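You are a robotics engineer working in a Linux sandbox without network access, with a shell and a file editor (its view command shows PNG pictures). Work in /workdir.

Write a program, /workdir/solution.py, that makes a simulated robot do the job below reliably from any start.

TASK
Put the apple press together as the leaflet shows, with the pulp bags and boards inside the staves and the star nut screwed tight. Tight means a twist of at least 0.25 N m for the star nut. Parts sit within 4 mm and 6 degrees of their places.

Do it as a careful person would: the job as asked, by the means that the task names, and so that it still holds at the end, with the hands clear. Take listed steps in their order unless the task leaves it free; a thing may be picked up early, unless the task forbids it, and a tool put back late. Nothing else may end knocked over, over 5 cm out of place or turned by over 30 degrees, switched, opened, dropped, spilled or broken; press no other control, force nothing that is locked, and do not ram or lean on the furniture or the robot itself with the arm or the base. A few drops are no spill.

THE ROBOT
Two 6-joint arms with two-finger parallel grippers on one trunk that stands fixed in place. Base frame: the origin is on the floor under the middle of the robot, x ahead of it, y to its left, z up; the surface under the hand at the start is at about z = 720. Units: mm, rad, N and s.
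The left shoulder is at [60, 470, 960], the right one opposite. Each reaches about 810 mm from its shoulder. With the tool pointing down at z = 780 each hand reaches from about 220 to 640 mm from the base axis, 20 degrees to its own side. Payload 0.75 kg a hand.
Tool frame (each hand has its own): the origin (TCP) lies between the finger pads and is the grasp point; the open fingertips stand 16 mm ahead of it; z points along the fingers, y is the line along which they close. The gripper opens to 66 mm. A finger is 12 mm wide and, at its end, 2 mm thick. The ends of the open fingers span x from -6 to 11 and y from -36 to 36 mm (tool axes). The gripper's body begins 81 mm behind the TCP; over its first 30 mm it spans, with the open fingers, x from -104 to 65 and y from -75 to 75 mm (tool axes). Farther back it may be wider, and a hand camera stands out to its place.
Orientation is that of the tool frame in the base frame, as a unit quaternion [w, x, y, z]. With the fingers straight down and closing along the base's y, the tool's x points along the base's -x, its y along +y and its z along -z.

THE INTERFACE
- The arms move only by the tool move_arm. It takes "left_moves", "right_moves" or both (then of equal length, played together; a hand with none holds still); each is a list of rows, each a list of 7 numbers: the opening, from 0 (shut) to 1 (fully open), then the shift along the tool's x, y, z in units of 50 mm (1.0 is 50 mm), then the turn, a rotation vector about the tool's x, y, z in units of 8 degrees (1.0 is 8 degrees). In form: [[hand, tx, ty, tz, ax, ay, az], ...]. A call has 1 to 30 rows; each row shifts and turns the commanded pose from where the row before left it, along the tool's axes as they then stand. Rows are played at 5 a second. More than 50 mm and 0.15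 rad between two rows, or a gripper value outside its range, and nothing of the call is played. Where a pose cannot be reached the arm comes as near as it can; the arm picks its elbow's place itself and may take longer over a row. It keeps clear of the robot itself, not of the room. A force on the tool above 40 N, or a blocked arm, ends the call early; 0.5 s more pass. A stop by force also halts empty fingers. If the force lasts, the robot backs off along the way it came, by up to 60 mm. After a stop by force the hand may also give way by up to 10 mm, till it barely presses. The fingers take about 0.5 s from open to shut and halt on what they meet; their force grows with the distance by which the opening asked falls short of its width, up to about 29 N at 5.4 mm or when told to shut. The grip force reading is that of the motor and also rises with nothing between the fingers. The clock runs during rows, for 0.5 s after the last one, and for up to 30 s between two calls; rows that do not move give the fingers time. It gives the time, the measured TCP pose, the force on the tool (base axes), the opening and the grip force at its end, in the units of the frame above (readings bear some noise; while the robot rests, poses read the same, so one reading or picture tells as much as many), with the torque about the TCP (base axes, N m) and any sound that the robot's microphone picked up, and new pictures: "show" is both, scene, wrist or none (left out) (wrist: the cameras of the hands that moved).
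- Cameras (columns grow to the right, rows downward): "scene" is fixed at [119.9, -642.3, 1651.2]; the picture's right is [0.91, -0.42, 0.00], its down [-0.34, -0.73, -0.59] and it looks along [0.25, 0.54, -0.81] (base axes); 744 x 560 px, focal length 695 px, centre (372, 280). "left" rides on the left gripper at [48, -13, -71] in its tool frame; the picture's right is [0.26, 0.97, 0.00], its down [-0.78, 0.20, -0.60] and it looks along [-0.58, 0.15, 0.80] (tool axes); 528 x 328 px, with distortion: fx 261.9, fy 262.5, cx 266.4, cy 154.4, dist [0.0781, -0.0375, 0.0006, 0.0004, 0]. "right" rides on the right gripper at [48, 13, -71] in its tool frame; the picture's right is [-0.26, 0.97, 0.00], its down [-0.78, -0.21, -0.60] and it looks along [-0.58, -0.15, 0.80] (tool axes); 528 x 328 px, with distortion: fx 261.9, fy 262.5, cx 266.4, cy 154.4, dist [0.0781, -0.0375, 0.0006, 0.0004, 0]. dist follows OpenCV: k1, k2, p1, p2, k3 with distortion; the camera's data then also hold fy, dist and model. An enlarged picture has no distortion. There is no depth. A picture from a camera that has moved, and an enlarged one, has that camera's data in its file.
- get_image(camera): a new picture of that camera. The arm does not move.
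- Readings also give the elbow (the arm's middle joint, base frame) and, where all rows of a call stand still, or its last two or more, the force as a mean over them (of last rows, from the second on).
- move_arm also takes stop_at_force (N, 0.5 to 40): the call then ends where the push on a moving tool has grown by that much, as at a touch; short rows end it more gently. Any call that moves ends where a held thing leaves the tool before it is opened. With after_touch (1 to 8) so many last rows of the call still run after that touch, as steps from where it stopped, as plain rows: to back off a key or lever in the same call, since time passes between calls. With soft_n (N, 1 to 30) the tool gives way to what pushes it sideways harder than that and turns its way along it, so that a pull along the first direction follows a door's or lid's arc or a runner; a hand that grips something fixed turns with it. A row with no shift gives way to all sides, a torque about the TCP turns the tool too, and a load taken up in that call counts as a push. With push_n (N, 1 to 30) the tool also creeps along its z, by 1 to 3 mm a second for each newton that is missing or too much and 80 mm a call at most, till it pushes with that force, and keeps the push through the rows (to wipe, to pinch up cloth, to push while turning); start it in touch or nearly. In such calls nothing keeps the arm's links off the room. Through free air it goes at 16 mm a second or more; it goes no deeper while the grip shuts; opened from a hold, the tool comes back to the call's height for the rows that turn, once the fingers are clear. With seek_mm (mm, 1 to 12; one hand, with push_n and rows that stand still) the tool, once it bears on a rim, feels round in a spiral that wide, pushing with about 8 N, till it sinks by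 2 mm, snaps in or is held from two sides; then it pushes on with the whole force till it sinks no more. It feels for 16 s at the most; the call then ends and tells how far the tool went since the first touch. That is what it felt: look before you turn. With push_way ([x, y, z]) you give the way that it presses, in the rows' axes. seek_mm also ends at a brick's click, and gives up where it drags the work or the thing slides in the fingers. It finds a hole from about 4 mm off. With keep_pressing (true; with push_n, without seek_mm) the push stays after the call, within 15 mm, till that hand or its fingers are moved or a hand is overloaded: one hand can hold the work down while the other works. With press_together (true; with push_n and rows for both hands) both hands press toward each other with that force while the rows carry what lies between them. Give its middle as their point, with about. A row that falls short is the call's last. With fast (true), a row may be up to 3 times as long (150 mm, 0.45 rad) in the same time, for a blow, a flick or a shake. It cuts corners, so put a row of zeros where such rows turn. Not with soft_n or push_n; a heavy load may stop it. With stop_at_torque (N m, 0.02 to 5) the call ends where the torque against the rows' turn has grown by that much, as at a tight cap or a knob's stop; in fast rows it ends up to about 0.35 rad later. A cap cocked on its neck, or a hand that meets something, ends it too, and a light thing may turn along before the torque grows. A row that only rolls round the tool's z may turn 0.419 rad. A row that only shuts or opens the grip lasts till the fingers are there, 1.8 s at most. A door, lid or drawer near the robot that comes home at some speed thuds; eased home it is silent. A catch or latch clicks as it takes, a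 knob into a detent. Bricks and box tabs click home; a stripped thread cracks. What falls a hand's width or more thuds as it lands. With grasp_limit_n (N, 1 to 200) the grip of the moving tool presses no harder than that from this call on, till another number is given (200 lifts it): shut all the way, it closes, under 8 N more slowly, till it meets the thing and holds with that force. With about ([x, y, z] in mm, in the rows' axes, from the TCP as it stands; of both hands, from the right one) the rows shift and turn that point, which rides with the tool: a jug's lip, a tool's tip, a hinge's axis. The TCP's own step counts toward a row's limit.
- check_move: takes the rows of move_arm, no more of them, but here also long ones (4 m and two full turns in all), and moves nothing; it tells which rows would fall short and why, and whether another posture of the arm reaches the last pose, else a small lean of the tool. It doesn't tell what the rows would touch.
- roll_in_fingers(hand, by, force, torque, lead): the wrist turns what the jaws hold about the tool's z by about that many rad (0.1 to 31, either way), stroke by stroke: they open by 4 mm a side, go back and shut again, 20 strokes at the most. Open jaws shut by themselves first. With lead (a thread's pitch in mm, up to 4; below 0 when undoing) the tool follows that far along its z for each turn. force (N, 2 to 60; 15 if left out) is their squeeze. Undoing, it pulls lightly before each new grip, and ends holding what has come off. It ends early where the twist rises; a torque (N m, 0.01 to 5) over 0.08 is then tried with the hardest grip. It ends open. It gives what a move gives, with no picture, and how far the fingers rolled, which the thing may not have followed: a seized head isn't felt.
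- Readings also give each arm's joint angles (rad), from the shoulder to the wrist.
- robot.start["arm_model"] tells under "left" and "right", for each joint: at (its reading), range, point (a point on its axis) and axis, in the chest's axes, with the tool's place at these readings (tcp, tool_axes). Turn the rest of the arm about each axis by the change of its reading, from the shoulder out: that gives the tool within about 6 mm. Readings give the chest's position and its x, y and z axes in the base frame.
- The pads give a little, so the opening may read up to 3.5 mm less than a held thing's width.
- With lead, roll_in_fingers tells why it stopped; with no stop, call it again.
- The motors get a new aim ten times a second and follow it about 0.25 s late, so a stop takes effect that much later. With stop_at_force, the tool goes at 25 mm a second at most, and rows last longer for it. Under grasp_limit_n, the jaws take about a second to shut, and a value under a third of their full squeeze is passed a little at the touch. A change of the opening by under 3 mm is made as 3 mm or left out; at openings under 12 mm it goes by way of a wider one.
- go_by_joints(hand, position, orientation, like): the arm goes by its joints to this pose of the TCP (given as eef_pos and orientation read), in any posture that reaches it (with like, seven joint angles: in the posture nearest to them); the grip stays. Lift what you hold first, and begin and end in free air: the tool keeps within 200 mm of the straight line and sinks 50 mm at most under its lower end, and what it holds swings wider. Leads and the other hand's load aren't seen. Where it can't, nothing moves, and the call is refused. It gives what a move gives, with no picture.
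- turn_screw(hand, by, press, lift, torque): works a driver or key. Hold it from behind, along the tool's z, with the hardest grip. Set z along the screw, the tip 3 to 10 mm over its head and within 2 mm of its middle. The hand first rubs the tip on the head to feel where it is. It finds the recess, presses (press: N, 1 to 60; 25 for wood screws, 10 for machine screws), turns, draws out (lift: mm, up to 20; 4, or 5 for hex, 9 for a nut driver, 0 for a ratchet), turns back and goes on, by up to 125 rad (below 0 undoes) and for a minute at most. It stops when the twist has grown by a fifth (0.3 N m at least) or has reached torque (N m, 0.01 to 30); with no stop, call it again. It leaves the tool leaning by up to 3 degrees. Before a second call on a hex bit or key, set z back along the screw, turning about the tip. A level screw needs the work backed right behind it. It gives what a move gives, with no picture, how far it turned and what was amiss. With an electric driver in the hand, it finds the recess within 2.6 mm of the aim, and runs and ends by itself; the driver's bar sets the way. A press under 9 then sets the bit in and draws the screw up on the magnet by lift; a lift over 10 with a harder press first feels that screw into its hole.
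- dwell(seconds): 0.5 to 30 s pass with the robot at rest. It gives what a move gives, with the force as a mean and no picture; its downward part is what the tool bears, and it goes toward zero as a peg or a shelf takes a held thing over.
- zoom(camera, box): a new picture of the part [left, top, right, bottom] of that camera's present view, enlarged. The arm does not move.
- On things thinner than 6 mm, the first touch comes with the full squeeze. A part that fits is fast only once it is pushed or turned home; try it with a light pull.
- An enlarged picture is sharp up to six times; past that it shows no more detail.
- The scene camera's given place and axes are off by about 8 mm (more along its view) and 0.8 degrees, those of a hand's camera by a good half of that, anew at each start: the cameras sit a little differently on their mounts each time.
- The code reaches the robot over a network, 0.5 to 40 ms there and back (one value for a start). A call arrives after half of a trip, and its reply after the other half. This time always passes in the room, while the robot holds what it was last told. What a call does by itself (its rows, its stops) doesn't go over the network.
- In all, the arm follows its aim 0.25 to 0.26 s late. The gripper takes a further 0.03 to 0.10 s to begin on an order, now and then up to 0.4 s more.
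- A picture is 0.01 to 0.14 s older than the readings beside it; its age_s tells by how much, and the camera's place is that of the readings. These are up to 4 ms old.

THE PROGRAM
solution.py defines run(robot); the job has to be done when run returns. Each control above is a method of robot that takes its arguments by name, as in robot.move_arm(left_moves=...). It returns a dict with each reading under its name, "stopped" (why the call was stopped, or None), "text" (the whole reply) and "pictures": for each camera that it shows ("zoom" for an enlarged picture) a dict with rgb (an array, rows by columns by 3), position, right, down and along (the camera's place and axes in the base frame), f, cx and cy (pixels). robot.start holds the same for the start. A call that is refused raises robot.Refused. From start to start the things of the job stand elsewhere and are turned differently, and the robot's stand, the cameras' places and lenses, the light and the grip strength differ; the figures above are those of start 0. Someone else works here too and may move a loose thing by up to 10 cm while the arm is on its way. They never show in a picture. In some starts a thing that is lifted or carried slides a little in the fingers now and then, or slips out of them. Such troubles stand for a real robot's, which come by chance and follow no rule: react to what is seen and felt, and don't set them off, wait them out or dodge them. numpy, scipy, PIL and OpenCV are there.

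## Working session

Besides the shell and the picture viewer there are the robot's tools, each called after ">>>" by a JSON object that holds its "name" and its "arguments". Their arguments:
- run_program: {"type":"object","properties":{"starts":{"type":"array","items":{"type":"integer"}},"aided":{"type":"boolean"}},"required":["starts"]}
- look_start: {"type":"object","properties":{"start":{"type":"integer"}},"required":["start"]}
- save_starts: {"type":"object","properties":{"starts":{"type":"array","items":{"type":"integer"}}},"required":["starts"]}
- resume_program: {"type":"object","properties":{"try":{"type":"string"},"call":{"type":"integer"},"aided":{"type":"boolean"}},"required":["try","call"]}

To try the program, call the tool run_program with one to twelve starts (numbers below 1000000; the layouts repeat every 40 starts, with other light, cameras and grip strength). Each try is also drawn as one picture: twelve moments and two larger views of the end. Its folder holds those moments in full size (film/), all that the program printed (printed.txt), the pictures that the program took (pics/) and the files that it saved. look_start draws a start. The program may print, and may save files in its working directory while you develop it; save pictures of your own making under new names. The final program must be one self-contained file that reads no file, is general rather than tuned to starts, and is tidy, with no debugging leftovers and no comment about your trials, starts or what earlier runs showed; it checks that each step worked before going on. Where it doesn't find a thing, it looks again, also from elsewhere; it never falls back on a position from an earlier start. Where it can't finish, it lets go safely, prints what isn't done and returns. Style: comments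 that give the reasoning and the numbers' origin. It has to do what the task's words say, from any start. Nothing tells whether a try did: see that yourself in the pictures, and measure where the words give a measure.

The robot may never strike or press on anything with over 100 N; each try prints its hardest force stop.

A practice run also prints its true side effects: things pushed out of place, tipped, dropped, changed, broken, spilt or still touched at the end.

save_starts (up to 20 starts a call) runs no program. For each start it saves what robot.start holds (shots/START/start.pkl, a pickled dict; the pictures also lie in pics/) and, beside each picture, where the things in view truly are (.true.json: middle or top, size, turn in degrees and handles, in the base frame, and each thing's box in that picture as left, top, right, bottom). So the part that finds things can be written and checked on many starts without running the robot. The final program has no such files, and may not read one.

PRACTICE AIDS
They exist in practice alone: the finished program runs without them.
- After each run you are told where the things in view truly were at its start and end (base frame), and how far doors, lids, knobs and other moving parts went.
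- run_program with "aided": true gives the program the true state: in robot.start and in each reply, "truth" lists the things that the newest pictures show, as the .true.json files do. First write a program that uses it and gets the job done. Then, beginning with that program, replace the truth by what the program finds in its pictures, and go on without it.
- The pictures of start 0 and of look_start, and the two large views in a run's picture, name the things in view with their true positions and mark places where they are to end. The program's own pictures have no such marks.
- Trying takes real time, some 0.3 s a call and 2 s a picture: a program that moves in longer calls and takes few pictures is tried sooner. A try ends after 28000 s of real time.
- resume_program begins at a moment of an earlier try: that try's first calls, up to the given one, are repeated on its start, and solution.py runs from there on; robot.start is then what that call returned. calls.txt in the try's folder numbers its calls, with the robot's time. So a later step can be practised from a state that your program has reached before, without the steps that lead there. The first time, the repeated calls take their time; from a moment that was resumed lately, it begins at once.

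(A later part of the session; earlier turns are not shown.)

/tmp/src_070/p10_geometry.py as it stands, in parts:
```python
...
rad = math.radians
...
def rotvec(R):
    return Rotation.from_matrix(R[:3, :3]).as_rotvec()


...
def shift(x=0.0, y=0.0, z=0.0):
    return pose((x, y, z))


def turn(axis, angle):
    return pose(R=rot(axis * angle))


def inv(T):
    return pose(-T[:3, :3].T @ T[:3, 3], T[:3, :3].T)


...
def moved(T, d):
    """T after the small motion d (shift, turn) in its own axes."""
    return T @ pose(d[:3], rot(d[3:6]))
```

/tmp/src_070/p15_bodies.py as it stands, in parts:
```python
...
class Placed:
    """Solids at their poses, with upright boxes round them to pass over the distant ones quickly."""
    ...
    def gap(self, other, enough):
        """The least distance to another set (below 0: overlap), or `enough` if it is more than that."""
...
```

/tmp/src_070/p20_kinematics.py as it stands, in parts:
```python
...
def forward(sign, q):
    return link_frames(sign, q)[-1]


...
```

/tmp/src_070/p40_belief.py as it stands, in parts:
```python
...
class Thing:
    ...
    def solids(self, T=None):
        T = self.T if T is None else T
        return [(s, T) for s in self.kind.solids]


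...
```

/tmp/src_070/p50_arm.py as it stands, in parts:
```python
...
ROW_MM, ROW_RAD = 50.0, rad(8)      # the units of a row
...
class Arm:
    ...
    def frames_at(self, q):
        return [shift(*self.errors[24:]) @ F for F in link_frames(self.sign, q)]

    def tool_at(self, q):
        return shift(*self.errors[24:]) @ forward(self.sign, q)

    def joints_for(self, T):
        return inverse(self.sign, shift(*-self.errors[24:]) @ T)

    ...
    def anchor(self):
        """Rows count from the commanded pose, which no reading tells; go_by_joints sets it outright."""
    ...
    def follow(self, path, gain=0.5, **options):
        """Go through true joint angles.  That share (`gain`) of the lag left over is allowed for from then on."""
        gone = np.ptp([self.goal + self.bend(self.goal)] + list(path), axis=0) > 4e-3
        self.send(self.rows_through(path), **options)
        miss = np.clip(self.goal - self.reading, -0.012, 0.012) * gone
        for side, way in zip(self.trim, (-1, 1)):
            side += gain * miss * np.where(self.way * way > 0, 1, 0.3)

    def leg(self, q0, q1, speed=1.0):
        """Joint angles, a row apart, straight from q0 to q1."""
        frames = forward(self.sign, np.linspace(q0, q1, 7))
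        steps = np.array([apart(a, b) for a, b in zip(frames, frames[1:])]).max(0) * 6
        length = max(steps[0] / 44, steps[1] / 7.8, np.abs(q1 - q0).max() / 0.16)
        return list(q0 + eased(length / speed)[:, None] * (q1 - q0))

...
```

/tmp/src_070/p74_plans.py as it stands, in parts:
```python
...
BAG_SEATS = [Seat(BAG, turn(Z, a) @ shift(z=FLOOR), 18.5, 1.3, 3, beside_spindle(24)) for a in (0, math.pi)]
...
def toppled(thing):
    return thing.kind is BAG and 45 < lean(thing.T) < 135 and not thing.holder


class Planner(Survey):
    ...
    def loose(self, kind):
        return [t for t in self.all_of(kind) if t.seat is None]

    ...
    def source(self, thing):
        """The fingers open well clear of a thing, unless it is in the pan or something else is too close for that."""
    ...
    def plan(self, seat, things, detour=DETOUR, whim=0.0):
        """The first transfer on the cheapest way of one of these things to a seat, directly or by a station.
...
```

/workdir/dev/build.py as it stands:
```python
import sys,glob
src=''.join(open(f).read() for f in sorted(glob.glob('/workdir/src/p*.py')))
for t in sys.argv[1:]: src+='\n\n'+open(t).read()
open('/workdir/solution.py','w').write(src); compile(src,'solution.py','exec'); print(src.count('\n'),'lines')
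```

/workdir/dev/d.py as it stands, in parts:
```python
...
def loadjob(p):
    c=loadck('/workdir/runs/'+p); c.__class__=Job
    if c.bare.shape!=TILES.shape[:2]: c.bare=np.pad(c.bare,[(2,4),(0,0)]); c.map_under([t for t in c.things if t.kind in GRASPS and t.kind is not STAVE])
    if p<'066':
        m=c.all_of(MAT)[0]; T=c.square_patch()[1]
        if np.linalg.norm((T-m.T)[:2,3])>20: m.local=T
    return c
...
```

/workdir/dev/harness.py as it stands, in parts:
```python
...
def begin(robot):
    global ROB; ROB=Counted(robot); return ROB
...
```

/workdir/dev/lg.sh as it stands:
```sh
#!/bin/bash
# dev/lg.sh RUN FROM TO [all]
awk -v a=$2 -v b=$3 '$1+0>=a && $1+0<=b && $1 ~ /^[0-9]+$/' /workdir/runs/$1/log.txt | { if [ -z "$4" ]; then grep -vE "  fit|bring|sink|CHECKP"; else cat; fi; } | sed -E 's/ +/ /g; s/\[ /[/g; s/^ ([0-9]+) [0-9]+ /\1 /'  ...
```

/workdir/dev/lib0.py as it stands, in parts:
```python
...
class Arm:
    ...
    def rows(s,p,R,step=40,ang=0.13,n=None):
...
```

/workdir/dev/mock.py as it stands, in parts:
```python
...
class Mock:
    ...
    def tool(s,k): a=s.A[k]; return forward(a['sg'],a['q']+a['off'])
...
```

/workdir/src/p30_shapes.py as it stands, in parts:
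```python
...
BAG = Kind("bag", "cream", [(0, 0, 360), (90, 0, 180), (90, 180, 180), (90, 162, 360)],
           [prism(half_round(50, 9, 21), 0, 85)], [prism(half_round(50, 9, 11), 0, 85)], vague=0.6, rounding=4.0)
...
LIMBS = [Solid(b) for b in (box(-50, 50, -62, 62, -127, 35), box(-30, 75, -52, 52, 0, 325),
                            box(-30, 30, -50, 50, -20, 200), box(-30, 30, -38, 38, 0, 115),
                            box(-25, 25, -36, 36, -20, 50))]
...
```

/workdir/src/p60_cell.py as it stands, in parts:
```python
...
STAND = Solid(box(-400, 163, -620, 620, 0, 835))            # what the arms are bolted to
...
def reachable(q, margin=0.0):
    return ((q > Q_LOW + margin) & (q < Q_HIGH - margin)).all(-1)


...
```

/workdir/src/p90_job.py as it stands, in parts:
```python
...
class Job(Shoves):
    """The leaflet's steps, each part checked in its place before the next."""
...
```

```bash
cd /workdir; dev/lg.sh 073_start24 145 215 all | grep -v " fit" | head -60; cat dev/h_job.py; cat src/p20_kinematics.py; grep -n "^1[4-9][0-9]\b" runs/073_start24/calls.txt | cut -c1-300 | head -50
```

```text
145 identify 1.51 bag
145 examine True bag at [271.61 -144.48 742.25] -> [271.33 -145.62 741.74] up [0.3 -0.95 0. ]
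145 FOUND bag [271.33 -145.62 741.74] lean 89.83
145 CHECKPOINT found bag
145 plan bag6 right [250.78 -419.15 771.46] -> bag6 [426.08 -39.78 750.02] cost 8.00 tilt 16 w 39.28 way [-24.47 4.83 45.03]
155 bring (tool axes) [13.09 -2.77 -16.61] -> [9.84 2.28 -26.72] 3
159 bring (tool axes) [9.84 2.28 -52.72] -> [4.5 0.7 -56.69] 3
160 let go of nothing, width 0.00
162 LOST bag [250.22 -420.03 771.62] 
168 identify 1.32 bag
168 examine True bag at [250.22 -420.03 771.62] -> [249.53 -421.37 772.2 ] up [0. 0.01 1. ]
168 FOUND bag [249.53 -421.37 772.2 ] lean 0.64
168 CHECKPOINT found bag
168 plan bag6 right [249.53 -421.37 772.2 ] -> bag6 [426.38 -38.82 750.02] cost 8.29 tilt 16 w 39.28 way [-24.48 4.81 45.03]
177 bring (tool axes) [-13.65 45.68 -76.91] -> [-16.16 35.66 -81.04] 3
181 bring (tool axes) [-16.1 35.74 -107.23] -> [-12.25 26.56 -115.1 ] 3
182 let go of nothing, width 0.00
184 LOST bag [250.11 -422.3 772.25] 
190 identify 1.21 bag
190 examine True bag at [250.11 -422.3 772.25] -> [247.46 -422.35 770.84] up [0.03 0. 1. ]
190 FOUND bag [247.46 -422.35 770.84] lean 1.94
190 CHECKPOINT found bag
190 plan bag6 right [247.46 -422.35 770.84] -> station [452.87 -532.82 720. ] cost 5.54 tilt 40 w 41.00 way [0. 0. 36.]
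198 STOP move_arm stopped in row 7 (right hand): the force on the tool passed its limit at 40 N (the readings are from after the stop); the commanded pose is now the measured one
199 let go of nothing, width 55.80
201 plan bag6 right [249.04 -420.96 772.79] -> station [402.99 -547.49 720. ] cost 5.27 tilt 8 w 41.00 way [0. 0. 36.]
207 LOST bag [249.04 -420.96 772.79] 
213 identify 1.35 bag
213 examine True bag at [249.04 -420.96 772.79] -> [227.36 -411.92 766.2 ] up [0.23 -0.45 0.86]
213 FOUND bag [227.36 -411.92 766.2 ] lean 30.65
213 CHECKPOINT found bag
213 plan bag6 right [227.36 -411.92 766.2 ] -> station [416.65 -578.48 720. ] cost 1.64 tilt 64 w 41.00 way [0. 0. 36.]
# ---- dev: logging of the job's steps
def _seatname(s): return '%s%d'%(s.kind.name,round(math.degrees(heading(s.local))/30)%12) if s else 'station'
def rel(th,goal):
    d=difference(th.T,goal); R=goal[:3,:3]; return 'off',R.T@d[:3],np.degrees(R.T@d[3:])
logged(Planner,'order',lambda s,r,kind:[_seatname(x) for x in r])
logged(Planner,'plan',lambda s,r,seat,things,*a:(_seatname(seat),r.arm.name,('held' if r.source.thing.holder is r.arm else 'OFFERED') if r.source.thing.holder else centre(r.source.thing),'->',_seatname(r.target.seat),r.goal[:3,3],'cost',r.cost,'tilt %.0f'%(180-lean(r.grasp)),'w',float(r.width),'way',r.target.way[-1][:3,3] if r.target.way else 'MID-AIR'))
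logged(Hands,'take',lambda s,r,t:(r,'width',float(t.arm.width),'of',float(t.width)))
logged(Hands,'arrive',lambda s,r,t:(r,*rel(t.arm.load,t.goal),'grasp off %.1f mm %.1f deg'%apart(inv(t.arm.load.local),t.grasp)))
logged(Hands,'enter',lambda s,r,arm,goal,m:(r,*rel(arm.load,goal),'F',vec(arm,'wrist_force')))
logged(Hands,'deliver',lambda s,r,t,*a:(r,*rel(t.source.thing,t.goal)))
logged(Hands,'sink',lambda s,r,arm,goal,h:(h,*rel(arm.load,goal),'F',vec(arm,'wrist_force')))
_br=Hands.bring
def _logbr(s,arm,T,on,pt,*a):
    m=lambda:T[:3,:3].T@(apply(arm.tool,pt)-apply(T,pt)); b=m(); n=ROB.n; r=_br(s,arm,T,on,pt,*a); log('bring (tool axes)',b,'->',m(),ROB.n-n); return r
Hands.bring=_logbr
def truth_of(c,th):
    r=ROB.get_image(camera='scene'); tr=r.get('truth') or []; key=dict(bag='bag',board='board',stave='stave').get(th.kind.name,th.kind.name)
    T=[t for t in tr if key in t['name']]; pn=[t for t in tr if 'pan' in t['name']]
    if not T or not pn: return None
    P=shift(*pn[0]['centre'][:2],720)@turn(Z,rad(pn[0]['yaw']))@shift(0,11); near=apply(inv(c.pan.T),centre(th)); t=min(T,key=lambda t:np.linalg.norm(apply(inv(P),t['centre'])-near))
    d=apply(inv(P),t['centre'])-near
    return (d,t['yaw']-pn[0]['yaw'],t['tilt']) if np.linalg.norm(d)<25 else None
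_fill=Job.fill
def _logfill(s,seat):
    _fill(s,seat); th=[t for t in s.things if t.seat is seat][0]
    log('FILLED',_seatname(seat),'misfit %.1f mm %.1f deg'%tuple(misfit(th,s.pan.T@seat.local)),*(['truth-belief',truth_of(s,th)] if ROB.truth else [])); checkpoint(s,_seatname(seat))
Job.fill=_logfill
_fa=Job.find_again
def _logfa(s,th): log('LOST',th.kind.name,centre(th),'held' if th.holder else ''); _fa(s,th); log('FOUND',th.kind.name,centre(th),'lean',lean(th.T))
Job.find_again=_logfa
def adopt(c):
    "an old checkpoint becomes a Job"
    c.__class__=Job
    if c.bare.shape!=TILES.shape[:2]: c.bare=np.pad(c.bare,[(2,4),(0,0)]); c.map_under([t for t in c.things if t.kind in GRASPS and t.kind is not STAVE])
    for k,v in dict(later={},sighted={},tight=False,cameras=[c.scene]+[a.camera for a in c.arms]).items(): c.__dict__.setdefault(k,v)
    for t in c.things+[c.probe]: t.__dict__.setdefault('seat',None); t.__dict__.setdefault('carrier',t.__dict__.pop('holder',None))
    c.__dict__.setdefault('turned',0.); c.__dict__.setdefault('friction',[.15])
    for a in c.arms: a.both=c.arms; a.__dict__.setdefault('gripped',0.); a.__dict__.setdefault('command',forward(a.sign,a.aim))
    for a in c.arms: c.sighted.setdefault(a.camera,np.eye(4))
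    return c
_lg=Hands.let_go
def _loglg(s,arm,o):
    if not arm.load: log('let go of nothing, width',float(arm.width))
    _lg(s,arm,o)
Hands.let_go=_loglg
def sounds(arm): return [l for l in arm.reply['text'].splitlines() if 'sound' in l.lower() or 'hear' in l.lower()]
logged(Job,'follow_nut',lambda s,r,nut:(r,'yaw',math.degrees(heading(nut.T)),'lean',lean(nut.T),'pan',s.pan.T[:2,3],math.degrees(heading(s.pan.T))))
logged(Job,'screw',lambda s,r,nut:(r,))
_wi=Hands.wind
def _logwi(s,arm,T,n,a,*p,**k):
    try: _wi(s,arm,T,n,a,*p,**k)
    finally: log('wind %.0f got %.1f'%(math.degrees(a),math.degrees(heading(T@inv(arm.tool)))),'F',vec(arm,'wrist_force'),'T',vec(arm,'wrist_torque'),'w',float(arm.width),sounds(arm))
Hands.wind=_logwi
_cg=Counted.__getattr__
def _cget(s,k):
    f=_cg(s,k)
    def g(**kw):
        r=f(**kw); x=[l for l in r.get('text','').splitlines() if 'sound' in l.lower() or 'heard' in l.lower()]
        if x: log('SOUND',x)
        return r
    return g
Counted.__getattr__=_cget
_ro=Cell.route
def _logro(s,arm,q0,q1,*a):
    g=[Placed(arm.with_load(q)).gap(Placed(s.other(arm).with_load(s.other(arm).q)),40) for q in(q0,q1)]
    if min(g)<25: log('CLOSE to other arm',arm.name,np.array(g))
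    return _ro(s,arm,q0,q1,*a)
Cell.route=_logro
_sv=Survey.survey
def _logsv(s): _sv(s); describe(s); checkpoint(s,"surveyed")
Survey.survey=_logsv
logged(Shoves,'make',lambda s,r,sh:(r,sh.arm.name,sh.thing.kind.name,'cost',sh.cost,'w',float(sh.opening),'end',apply(sh.end,sh.thing.kind.mesh.middle),'lean',lean(sh.end),'axis',sh.end[:3,2],'F',vec(sh.arm,'wrist_force')))


# -------------------------------------------------------------- kinematics
# Link lengths and ranges are those of robot.start["arm_model"], turned back to zero angles.
# Joints: waist, shoulder, elbow, forearm roll, wrist pitch, tool roll.  The left arm's three
# roll axes point the other way; `sign` is -1 for it and +1 for the right arm.

LINKS = np.array([[0, 0, 0], [0, 0, 0], [59.55, 0, 300], [0, 0, 200], [0, 0, 100], [0, 0, 104.7]])
TCP_BEYOND_ROLL = 95.0
WRIST_TO_TCP = 199.7
Q_LOW = np.array([-1.9, -1.2, 0.42, -2.6, 0.22, -2.93])     # inside the ranges, and off the stretched
Q_HIGH = np.array([1.9, 1.17, 2.9, 2.6, 2.1, 2.93])         # elbow and the straight wrist
# (link, kg, centre of mass): typical of this class of arm; only the proportions matter.
MASSES = [(1, 0.79, (21, 0, 226)), (2, 0.32, (0, 0, 106)), (3, 0.41, (0, 0, 51)),
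          (4, 0.12, (-10, 0, 47)), (5, 0.84, (-17, 0, 5))]


def shoulder(sign):
    return np.array([60.0, -470.0 * sign, 960.0])


def link_frames(sign, q):
    """Poses of the six links and, last, of the tool, for angles of shape (..., 6)."""
    q = np.asarray(q, float)
    T = pose(shoulder(sign))
    frames = []
    for j in range(6):
        a, b, angle = (0, 1, sign * q[..., j]) if j in (0, 3, 5) else (2, 0, q[..., j])
        step = np.tile(pose(LINKS[j]), q.shape[:-1] + (1, 1))
        step[..., a, a] = step[..., b, b] = np.cos(angle)
        step[..., b, a] = np.sin(angle)
        step[..., a, b] = -np.sin(angle)
        T = T @ step
        frames.append(T)
    return frames + [T @ shift(z=TCP_BEYOND_ROLL)]


def forward(sign, q):
    return link_frames(sign, q)[-1]


def joint_twists(sign, q):
    """6 x 6: the tool's twist about the base origin (shift, turn) for a unit turn of each joint."""
    frames = link_frames(sign, q)
    axes = [sign * F[:3, 2] if j in (0, 3, 5) else F[:3, 1] for j, F in enumerate(frames[:6])]
    return np.array([np.r_[skew(F[:3, 3]) @ a, a] for F, a in zip(frames, axes)]).T


def weight_torques(sign, q):
    """Torque (N m) of the arm's own weight about each joint."""
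    frames, twists = link_frames(sign, q), joint_twists(sign, q)
    torques = np.zeros(6)
    for link, kg, centre in MASSES:
        x, y, _ = apply(frames[link], centre)
        torques[:link + 1] -= 9.81e-3 * kg * (twists[2] + y * twists[3] - x * twists[4])[:link + 1]
    return torques


def inverse(sign, T):
    """Joint angles (elbow up, wrist bent down) for tool poses of shape (..., 4, 4)."""
    w = T[..., :3, 3] - WRIST_TO_TCP * T[..., :3, 2] - shoulder(sign)
    upper, crank = math.hypot(59.55, 300), math.atan2(59.55, 300)
    bend = np.arccos(np.clip(((w ** 2).sum(-1) - upper ** 2 - 300 ** 2) / (600 * upper), -1, 1))
    q = np.zeros(w.shape[:-1] + (6,))
    q[..., 0] = sign * np.arctan2(w[..., 1], w[..., 0])
    q[..., 1] = (np.arctan2(np.hypot(w[..., 0], w[..., 1]), w[..., 2]) - crank
                 - np.arctan2(300 * np.sin(bend), upper + 300 * np.cos(bend)))
    q[..., 2] = bend + crank
    M = np.swapaxes(link_frames(sign, q)[2][..., :3, :3], -1, -2) @ T[..., :3, :3]
    q[..., 3] = sign * np.arctan2(M[..., 1, 2], M[..., 0, 2])
    q[..., 4] = np.arccos(np.clip(M[..., 2, 2], -1, 1))
    q[..., 5] = sign * np.arctan2(M[..., 2, 1], -M[..., 2, 0])
    return q
140:140 218.7 s move_arm
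141:141 218.7 s zoom
142:142 221.1 s move_arm
143:143 221.1 s zoom
144:144 223.5 s move_arm
145:145 223.5 s zoom
146:146 238.2 s move_arm
147:147 239.0 s go_by_joints
148:148 242.7 s move_arm
149:149 242.7 s zoom
150:150 242.8 s zoom
151:151 242.8 s zoom
152:152 244.0 s move_arm
153:153 245.7 s move_arm
154:154 246.8 s move_arm
155:155 248.6 s move_arm
156:156 249.3 s move_arm
157:157 251.0 s move_arm
158:158 252.7 s move_arm
159:159 254.5 s move_arm
160:160 256.0 s move_arm
161:161 256.9 s move_arm
162:162 258.8 s move_arm
163:163 260.8 s move_arm
164:164 260.8 s zoom
165:165 263.5 s move_arm
166:166 263.6 s zoom
167:167 265.9 s move_arm
168:168 265.9 s zoom
169:169 280.1 s go_by_joints
170:170 280.8 s move_arm
171:171 280.9 s zoom
172:172 280.9 s zoom
173:173 281.0 s zoom
174:174 281.9 s move_arm
175:175 283.7 s move_arm
176:176 285.4 s move_arm
177:177 287.1 s move_arm
178:178 287.8 s move_arm
179:179 290.0 s move_arm
180:180 292.1 s move_arm
181:181 294.2 s move_arm
182:182 295.6 s move_arm
183:183 296.7 s move_arm
184:184 299.8 s move_arm
185:185 300.6 s move_arm
186:186 300.6 s zoom
187:187 301.3 s move_arm
188:188 301.4 s zoom
189:189 302.1 s move_arm
```

```bash
cd /workdir; cat dev/harness.py; ls runs/073_start24 | head -40; ls runs/073_start24/film
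```

```text
# ---- dev harness: call counter, log, overlays, checkpoints
import pickle,time,traceback,os,io,sys
np.set_printoptions(precision=2,suppress=True,linewidth=220)
class Counted:
    def __init__(s,r): s.r=r; s.n=0; s.start=r.start; s.Refused=r.Refused; s.truth=r.start.get('truth'); s.last=r.start
    def __getattr__(s,k):
        f=getattr(s.r,k)
        def g(**kw):
            s.n+=1; r=f(**kw); s.last=r
            if r.get('truth'): s.truth=r['truth']
            if r.get('stopped'): log('STOP',k,r['stopped'])
            return r
        return g
ROB=None; T0=time.time()
def log(*a):
    with open('log.txt','a') as f: print('%4d %5.0f'%(ROB.n if ROB else 0,(ROB.last.get('t') or 0) if ROB else 0),*['%.2f'%x if isinstance(x,float) else x for x in a],file=f)
def _statics():
    d={k:v for k,v in globals().items() if isinstance(v,(type,Kind,Mesh))}
    for k,v in list(d.items()):
        if isinstance(v,Kind): d[k+'.mesh']=v.mesh
    for k in('UNEXPLORED','FINGERS','PALM','LIMBS'):
        for i,v in enumerate(globals()[k]): d[f'{k}{i}']=v
    for i,v in enumerate([s for st in STEPS for s in st]): d[f'SEAT{i}']=v
    d['robot']=ROB; return d
def checkpoint(obj,tag):
    ids={id(v):k for k,v in _statics().items()}
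    class P(pickle.Pickler):
        def persistent_id(s,o): return ids.get(id(o))
    for a in obj.arms: a.reply={k:v for k,v in a.reply.items() if k!='pictures'}
    later,obj.later=getattr(obj,'later',{}),{}
    with open(f'ck_{ROB.n}.pkl','wb') as f: P(f).dump(obj)
    obj.later=later
    log('CHECKPOINT',tag)
def vec(arm,k): return np.array(arm.reply[arm.name+"_"+k])
def restore(path):
    d=_statics()
    class U(pickle.Unpickler):
        def persistent_load(s,k): return d[k]
    ROB.n=int(path.rsplit('_',1)[1][:-4]); return U(open(path,'rb')).load()
def overlay(p,items):
    im=p.rgb.copy()
    for o,col in items:
        for u in o.uv: cv2.circle(im,tuple(int(round(x*16)) for x in u),12,col,-1,cv2.LINE_AA,4)
    return im
_fit=Cell.fit; FITS=[0]
def _logfit(self,thing,pictures):
    f=_fit(self,thing,pictures); FITS[0]+=1; os.makedirs('dbg',exist_ok=True); d=difference(f.T,thing.T)
    log('  fit',FITS[0],thing.kind.name,''.join(p.camera.name[0] for p in pictures),'like %.2f score %.2f col %.2f n %.0f surp %.1f'%(f.likeness,f.score,f.colour,f.amount,f.surprise),'moved',d[:3],np.degrees(d[3:]))
    for p,o in zip(pictures,f.outlines(f.delta)):
        cv2.imwrite('dbg/%04d_%03d_%s_%s.jpg'%(ROB.n,FITS[0],thing.kind.name.split()[0],p.camera.name[0]),overlay(p,[(o,(0,255,0))])[...,::-1])
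    return f
Cell.fit=_logfit
def begin(robot):
    global ROB; ROB=Counted(robot); return ROB
def describe(c):
    for t in c.things:
        if t.kind is not STAVE: log(t.kind.name,centre(t),'z',t.T[2,3],'lean',lean(t.T),'yaw',math.degrees(heading(t.T)))
    for a in c.arms: log(a.name,'off',np.degrees(a.errors[:6]),'base',a.errors[24:],'cast',a.camera.cast)
def logged(cls,name,fmt):
    f=getattr(cls,name)
    def g(self,*a,**k):
        r=f(self,*a,**k); log(name,*fmt(self,r,*a,**k)); return r
    setattr(cls,name,g)
logged(Survey,'candidates',lambda s,r,kind,*a,**k:(kind.name,' | '.join('%.2f (%.0f,%.0f) l%.0f'%(v,*apply(T,kind.mesh.middle)[:2],lean(T)) for v,T in r[:5])))
logged(Survey,'confirm',lambda s,r,things,*a:([t.kind.name for t in things],'false:',[t.kind.name for t in r]))
logged(Survey,'examine',lambda s,r,th,T,*a:(r,th.kind.name,'at',apply(T,th.kind.mesh.middle),'->',th.middle,'up',th.T[2,:3]))
logged(Survey,'identify',lambda s,r,th,*a:(float(r),th.kind.name))
logged(Survey,'blobs',lambda s,r,kind,*a:(kind.name,[apply(T,kind.mesh.middle).round() for T in r]))
_cover=Survey.cover
def _savecover(self,*a):
    r=_cover(self,*a); os.makedirs('dbg',exist_ok=True); log('cover',len(r))
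    for i,p in enumerate(r): cv2.imwrite('dbg/%04d_cover%02d.jpg'%(ROB.n,i),p.rgb[...,::-1])
    return r
Survey.cover=_savecover
def centre(t): return t.middle
calls.txt
ck_107.pkl
ck_145.pkl
ck_168.pkl
ck_190.pkl
ck_213.pkl
ck_308.pkl
ck_330.pkl
ck_363.pkl
ck_438.pkl
ck_491.pkl
ck_539.pkl
ck_591.pkl
ck_641.pkl
dbg
film
film.png
log.txt
pics
printed.txt
solution.py
00_0s.png
01_39s.png
02_72s.png
03_110s.png
04_192s.png
05_251s.png
06_364s.png
07_455s.png
08_632s.png
09_876s.png
10_975s.png
11_1117s.png
```

```bash
cd /workdir; cat > /tmp/a.py <<'E'
exec(open('/workdir/dev/d.py').read())
for ck in (145,168,190):
    c=loadjob(f'073_start24/ck_{ck}.pkl')
    seat=BAG_SEATS[1]; c.later={}
    t=c.plan(seat,[b for b in c.loose(BAG) if not toppled(b)])
    th=t.source.thing; tool=th.T@t.grasp
    print(ck,t.arm.name,t.cost,th.middle)
    for z in (-42,-26,0):
        T=tool@shift(z=z); q=t.arm.joints_for(T); fr=t.arm.frames_at(q)
        print(' ',z,T[:3,3],'zaxis',T[:3,2],'xaxis',T[:3,0],'q',q,'wrist',fr[4][:3,3],'gap stand',Placed(t.arm.solids(q,56)).gap(Placed([(STAND,np.eye(4))]),100), 'to turret',Placed(t.arm.solids(q,56)[:4]).gap(Placed([(LIMBS[0],fr[0])]),100))
E
python /tmp/a.py; sed -n 1,200p src/p30_shapes.py | grep -n -A40 "FINGERS\b" | head -80; cat runs/073_start24/pics/*15[0-1]*.json | head -60
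```

```text
145 right 2.876142310388313 [ 250.78 -419.15  771.46]
  -42 [ 226.03 -441.06  854.19] zaxis [ 0.21  0.18 -0.96] xaxis [0.73 0.62 0.27] q [-0.06 -0.51  2.82  0.32  0.65  2.14] wrist [ 184.07 -476.09 1046.26] gap stand 35.41339195414923 to turret 30.186338639303955
  -26 [ 229.39 -438.26  838.8 ] zaxis [ 0.21  0.18 -0.96] xaxis [0.73 0.62 0.27] q [-0.04 -0.42  2.84  0.36  0.54  2.1 ] wrist [ 187.43 -473.28 1030.87] gap stand 27.267659040780813 to turret 30.57683827159815
  0 [ 234.86 -433.7   813.79] zaxis [ 0.21  0.18 -0.96] xaxis [0.73 0.62 0.27] q [-0.   -0.26  2.86  0.51  0.37  1.97] wrist [ 192.89 -468.72 1005.87] gap stand 14.030843056556705 to turret 36.1704140779905
168 right 2.8174467730870747 [ 249.53 -421.37  772.2 ]
  -42 [ 225.21 -444.45  854.74] zaxis [ 0.21  0.19 -0.96] xaxis [0.73 0.62 0.28] q [-0.11 -0.51  2.82  0.35  0.67  2.07] wrist [ 184.22 -482.18 1046.52] gap stand 35.51277795322915 to turret 26.750570408860057
  -26 [ 228.49 -441.43  839.38] zaxis [ 0.21  0.19 -0.96] xaxis [0.73 0.62 0.28] q [-0.09 -0.42  2.84  0.4   0.56  2.03] wrist [ 187.51 -479.16 1031.15] gap stand 27.380149197599394 to turret 30.200552272661014
  0 [ 233.82 -436.52  814.41] zaxis [ 0.21  0.19 -0.96] xaxis [0.73 0.62 0.28] q [-0.05 -0.26  2.86  0.55  0.39  1.9 ] wrist [ 192.84 -474.25 1006.18] gap stand 14.164627469701486 to turret 35.29305827411679
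190 right 0.05815147907314377 [ 247.46 -422.35  770.84]
  -42 [ 253.21 -417.78  855.71] zaxis [-0.08 -0.07 -0.99] xaxis [-0.76 -0.64  0.11] q [ 0.29 -0.17  2.52 -0.05  0.89 -0.38] wrist [ 269.66 -404.58 1054.3 ] gap stand 60.906877634648595 to turret 100
  -26 [ 251.89 -418.84  839.8 ] zaxis [-0.08 -0.07 -0.99] xaxis [-0.76 -0.64  0.11] q [ 0.29 -0.13  2.55 -0.05  0.82 -0.37] wrist [ 268.34 -405.64 1038.39] gap stand 53.4315625094855 to turret 100
  0 [ 249.75 -420.56  813.95] zaxis [-0.08 -0.07 -0.99] xaxis [-0.76 -0.64  0.11] q [ 0.28 -0.04  2.58 -0.06  0.69 -0.37] wrist [ 266.2  -407.36 1012.53] gap stand 41.28417543109583 to turret 100
110:FINGERS = [finger(1), finger(-1)]
111-# In the tool's axes: the fingers' rail, the gripper's body, and the housings on either side of it.
112-PALM = [Solid(b) for b in (box(-20, 20, -75, 75, -100, -73), box(-40, 30, -38, 38, -175, -90),
113-                           box(-118, -30, -24, 24, -140, -92))]
114-CAMERA_HOUSING = Solid(box(20, 63, -27, 27, -100, -72))
115-# In the axes of the links: turret, upper arm, the two halves of the forearm, wrist.
116-LIMBS = [Solid(b) for b in (box(-50, 50, -62, 62, -127, 35), box(-30, 75, -52, 52, 0, 325),
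117-                            box(-30, 30, -50, 50, -20, 200), box(-30, 30, -38, 38, 0, 115),
118-                            box(-25, 25, -36, 36, -20, 50))]
119-
120-
121-def hand_solids(T, opening):
122:    fingers = [(f, T @ shift(y=side * opening / 2)) for f, side in zip(FINGERS, (1, -1))]
123-    return fingers + [(s, T) for s in PALM + [CAMERA_HOUSING]]
124-
125-
126-def arm_solids(frames, opening):
127-    return hand_solids(frames[-1], opening) + list(zip(LIMBS[1:], frames[1:]))
{"position": [329.0, -206.2, 1064.3], "right": [0.7777, -0.6155, -0.1277], "down": [-0.518, -0.7426, 0.4246], "along": [-0.3562, -0.264, -0.8964], "f": 269.2, "cx": 266.8, "cy": 155.0, "age_s": 0.018}
```

View /workdir/runs/073_start24/film/05_251s.png

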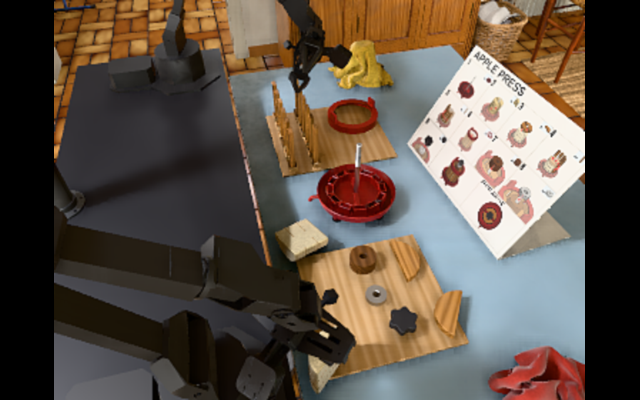

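```bash
cd /workdir; cat > dev/t_self.py <<'E'
def run(robot):
    r=begin(robot); c=Job(r); arm=c.arms[1]; arm.anchor(); out=[]
    q0=np.array([0.1,-0.45,2.3,0,1.1,1.0]); arm.follow(arm.leg(arm.q,q0)); arm.anchor()
    rng=np.random.default_rng(1); stand=Placed([(STAND,np.eye(4))])
    Q=[np.array(x) for x in ([-0.06,-0.51,2.82,0.32,0.65,2.14],[0,-0.26,2.86,0.51,0.37,1.97],[-0.11,-0.51,2.82,0.35,0.67,2.07],[0.28,-0.04,2.58,-0.06,0.69,-0.37])]
    while len(Q)<260:
        T=shift(rng.uniform(190,330),rng.uniform(-650,-150),rng.uniform(735,900))@turn(Z,rng.uniform(-3.2,3.2))@turn(Y,math.pi-rad(rng.uniform(0,50)))@turn(Z,rng.uniform(-3.2,3.2))
        q=arm.joints_for(T)
        if not reachable(q,.03): continue
        s=arm.solids(q,56); fr=arm.frames_at(q); gs=Placed(s).gap(stand,200); gt=Placed(s[:6]).gap(Placed([(LIMBS[0],fr[0])]),200)
        if gs>5 and gt>0 and (gs<30 or gt<70): Q.append(q)
    for k,q in enumerate(Q):
        top=arm.joints_for(shift(60,0,90)@arm.tool_at(q))
        if not reachable(top): top=q
        path=list(np.linspace(arm.aim,top,8)[1:])+list(np.linspace(top,q,5)[1:]); T=arm.command; rows=[]
        for p in path:
            N=forward(1,p); step=inv(T)@N; row=np.round(np.r_[step[:3,3]/ROW_MM,rotvec(step)/ROW_RAD],3); T=moved(T,row*np.repeat([ROW_MM,ROW_RAD],3)); rows.append([.85]+row.tolist())
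        try: txt=robot.check_move(right_moves=rows)['text']
        except Exception as e: txt='REFUSED '+str(e)
        out.append((q,txt))
        if k<4: print(q,txt)
    pickle.dump(out,open('self.pkl','wb'))
E
python dev/build.py dev/harness.py dev/t_self.py
```

```text
3295 lines
```

>>> {"name": "run_program", "arguments": {"starts": [0]}}

```text
start 0: the program ran to its end; ended at 9 s after 263 calls; force stops 0; side effects: none; picture: runs/074_start0/film.png
truly, at the start (base frame, mm): apple press pan middle [442.0, -40.0, 810.0], turned -90.0 degrees; oak stave middle [329.0, 339.0, 789.0], turned -88.0 degrees; oak stave middle [330.0, 295.0, 789.0], turned -88.0 degrees; oak stave middle [332.0, 251.0, 789.0], turned -88.0 degrees; oak stave middle [334.0, 207.0, 789.0], turned -88.0 degrees; oak stave middle [335.0, 163.0, 789.0], turned -88.0 degrees; oak stave middle [337.0, 119.0, 789.0], turned -88.0 degrees; oak stave middle [391.0, 341.0, 789.0], turned -88.0 degrees; oak stave middle [392.0, 297.0, 789.0], turned -88.0 degrees; oak stave middle [394.0, 253.0, 789.0], turned -88.0 degrees; oak stave middle [396.0, 209.0, 789.0], turned -88.0 degrees; oak stave middle [397.0, 165.0, 789.0], turned -88.0 degrees; oak stave middle [399.0, 121.0, 789.0], turned -88.0 degrees; basket hoop middle [513.0, 311.0, 751.0], turned 115.0 degrees; pulp bag middle [328.0, -243.0, 771.0], turned -90.0 degrees; half-round pressing board middle [521.0, -243.0, 737.0], turned -90.0 degrees
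truly, at the end (base frame, mm): apple press pan middle [442.0, -40.0, 810.0], turned -90.0 degrees; oak stave middle [329.0, 339.0, 789.0], turned -88.0 degrees; oak stave middle [330.0, 295.0, 789.0], turned -88.0 degrees; oak stave middle [332.0, 251.0, 789.0], turned -88.0 degrees; oak stave middle [334.0, 207.0, 789.0], turned -88.0 degrees; oak stave middle [335.0, 163.0, 789.0], turned -88.0 degrees; oak stave middle [337.0, 119.0, 789.0], turned -88.0 degrees; oak stave middle [391.0, 341.0, 789.0], turned -88.0 degrees; oak stave middle [392.0, 297.0, 789.0], turned -88.0 degrees; oak stave middle [394.0, 253.0, 789.0], turned -88.0 degrees; oak stave middle [396.0, 209.0, 789.0], turned -88.0 degrees; oak stave middle [397.0, 165.0, 789.0], turned -88.0 degrees; oak stave middle [399.0, 121.0, 789.0], turned -88.0 degrees; basket hoop middle [513.0, 311.0, 751.0], turned 115.0 degrees; pulp bag middle [328.0, -243.0, 771.0], turned -90.0 degrees; half-round pressing board middle [521.0, -243.0, 737.0], turned -90.0 degrees
[-0.06 -0.51  2.82  0.32  0.65  2.14] right hand would fall short: row 11 (row 11: the arm would meet the robot's body; short by 3.0 mm and 0.0 rad; no clear posture reaches the last pose from here; it does with the tool turned by [0.192, 0.157, 0.07] rad about the base axes)
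[ 0.   -0.26  2.86  0.51  0.37  1.97] right hand would fall short: row 10, 11 (row 10: the arm would meet the robot's body; short by 8.0 mm and 0.0 rad; no clear posture reaches the last pose from here; it does with the tool turned by [0.384, 0.332, 0.14] rad about the base axes)
[-0.11 -0.51  2.82  0.35  0.67  2.07] right hand would fall short: row 11 (row 11: the arm would meet the robot's body; short by 3.0 mm and 0.0 rad; no clear posture reaches the last pose from here; it does with the tool turned by [0.192, 0.157, 0.07] rad about the base axes)
[ 0.28 -0.04  2.58 -0.06  0.69 -0.37] every row is in reach
```

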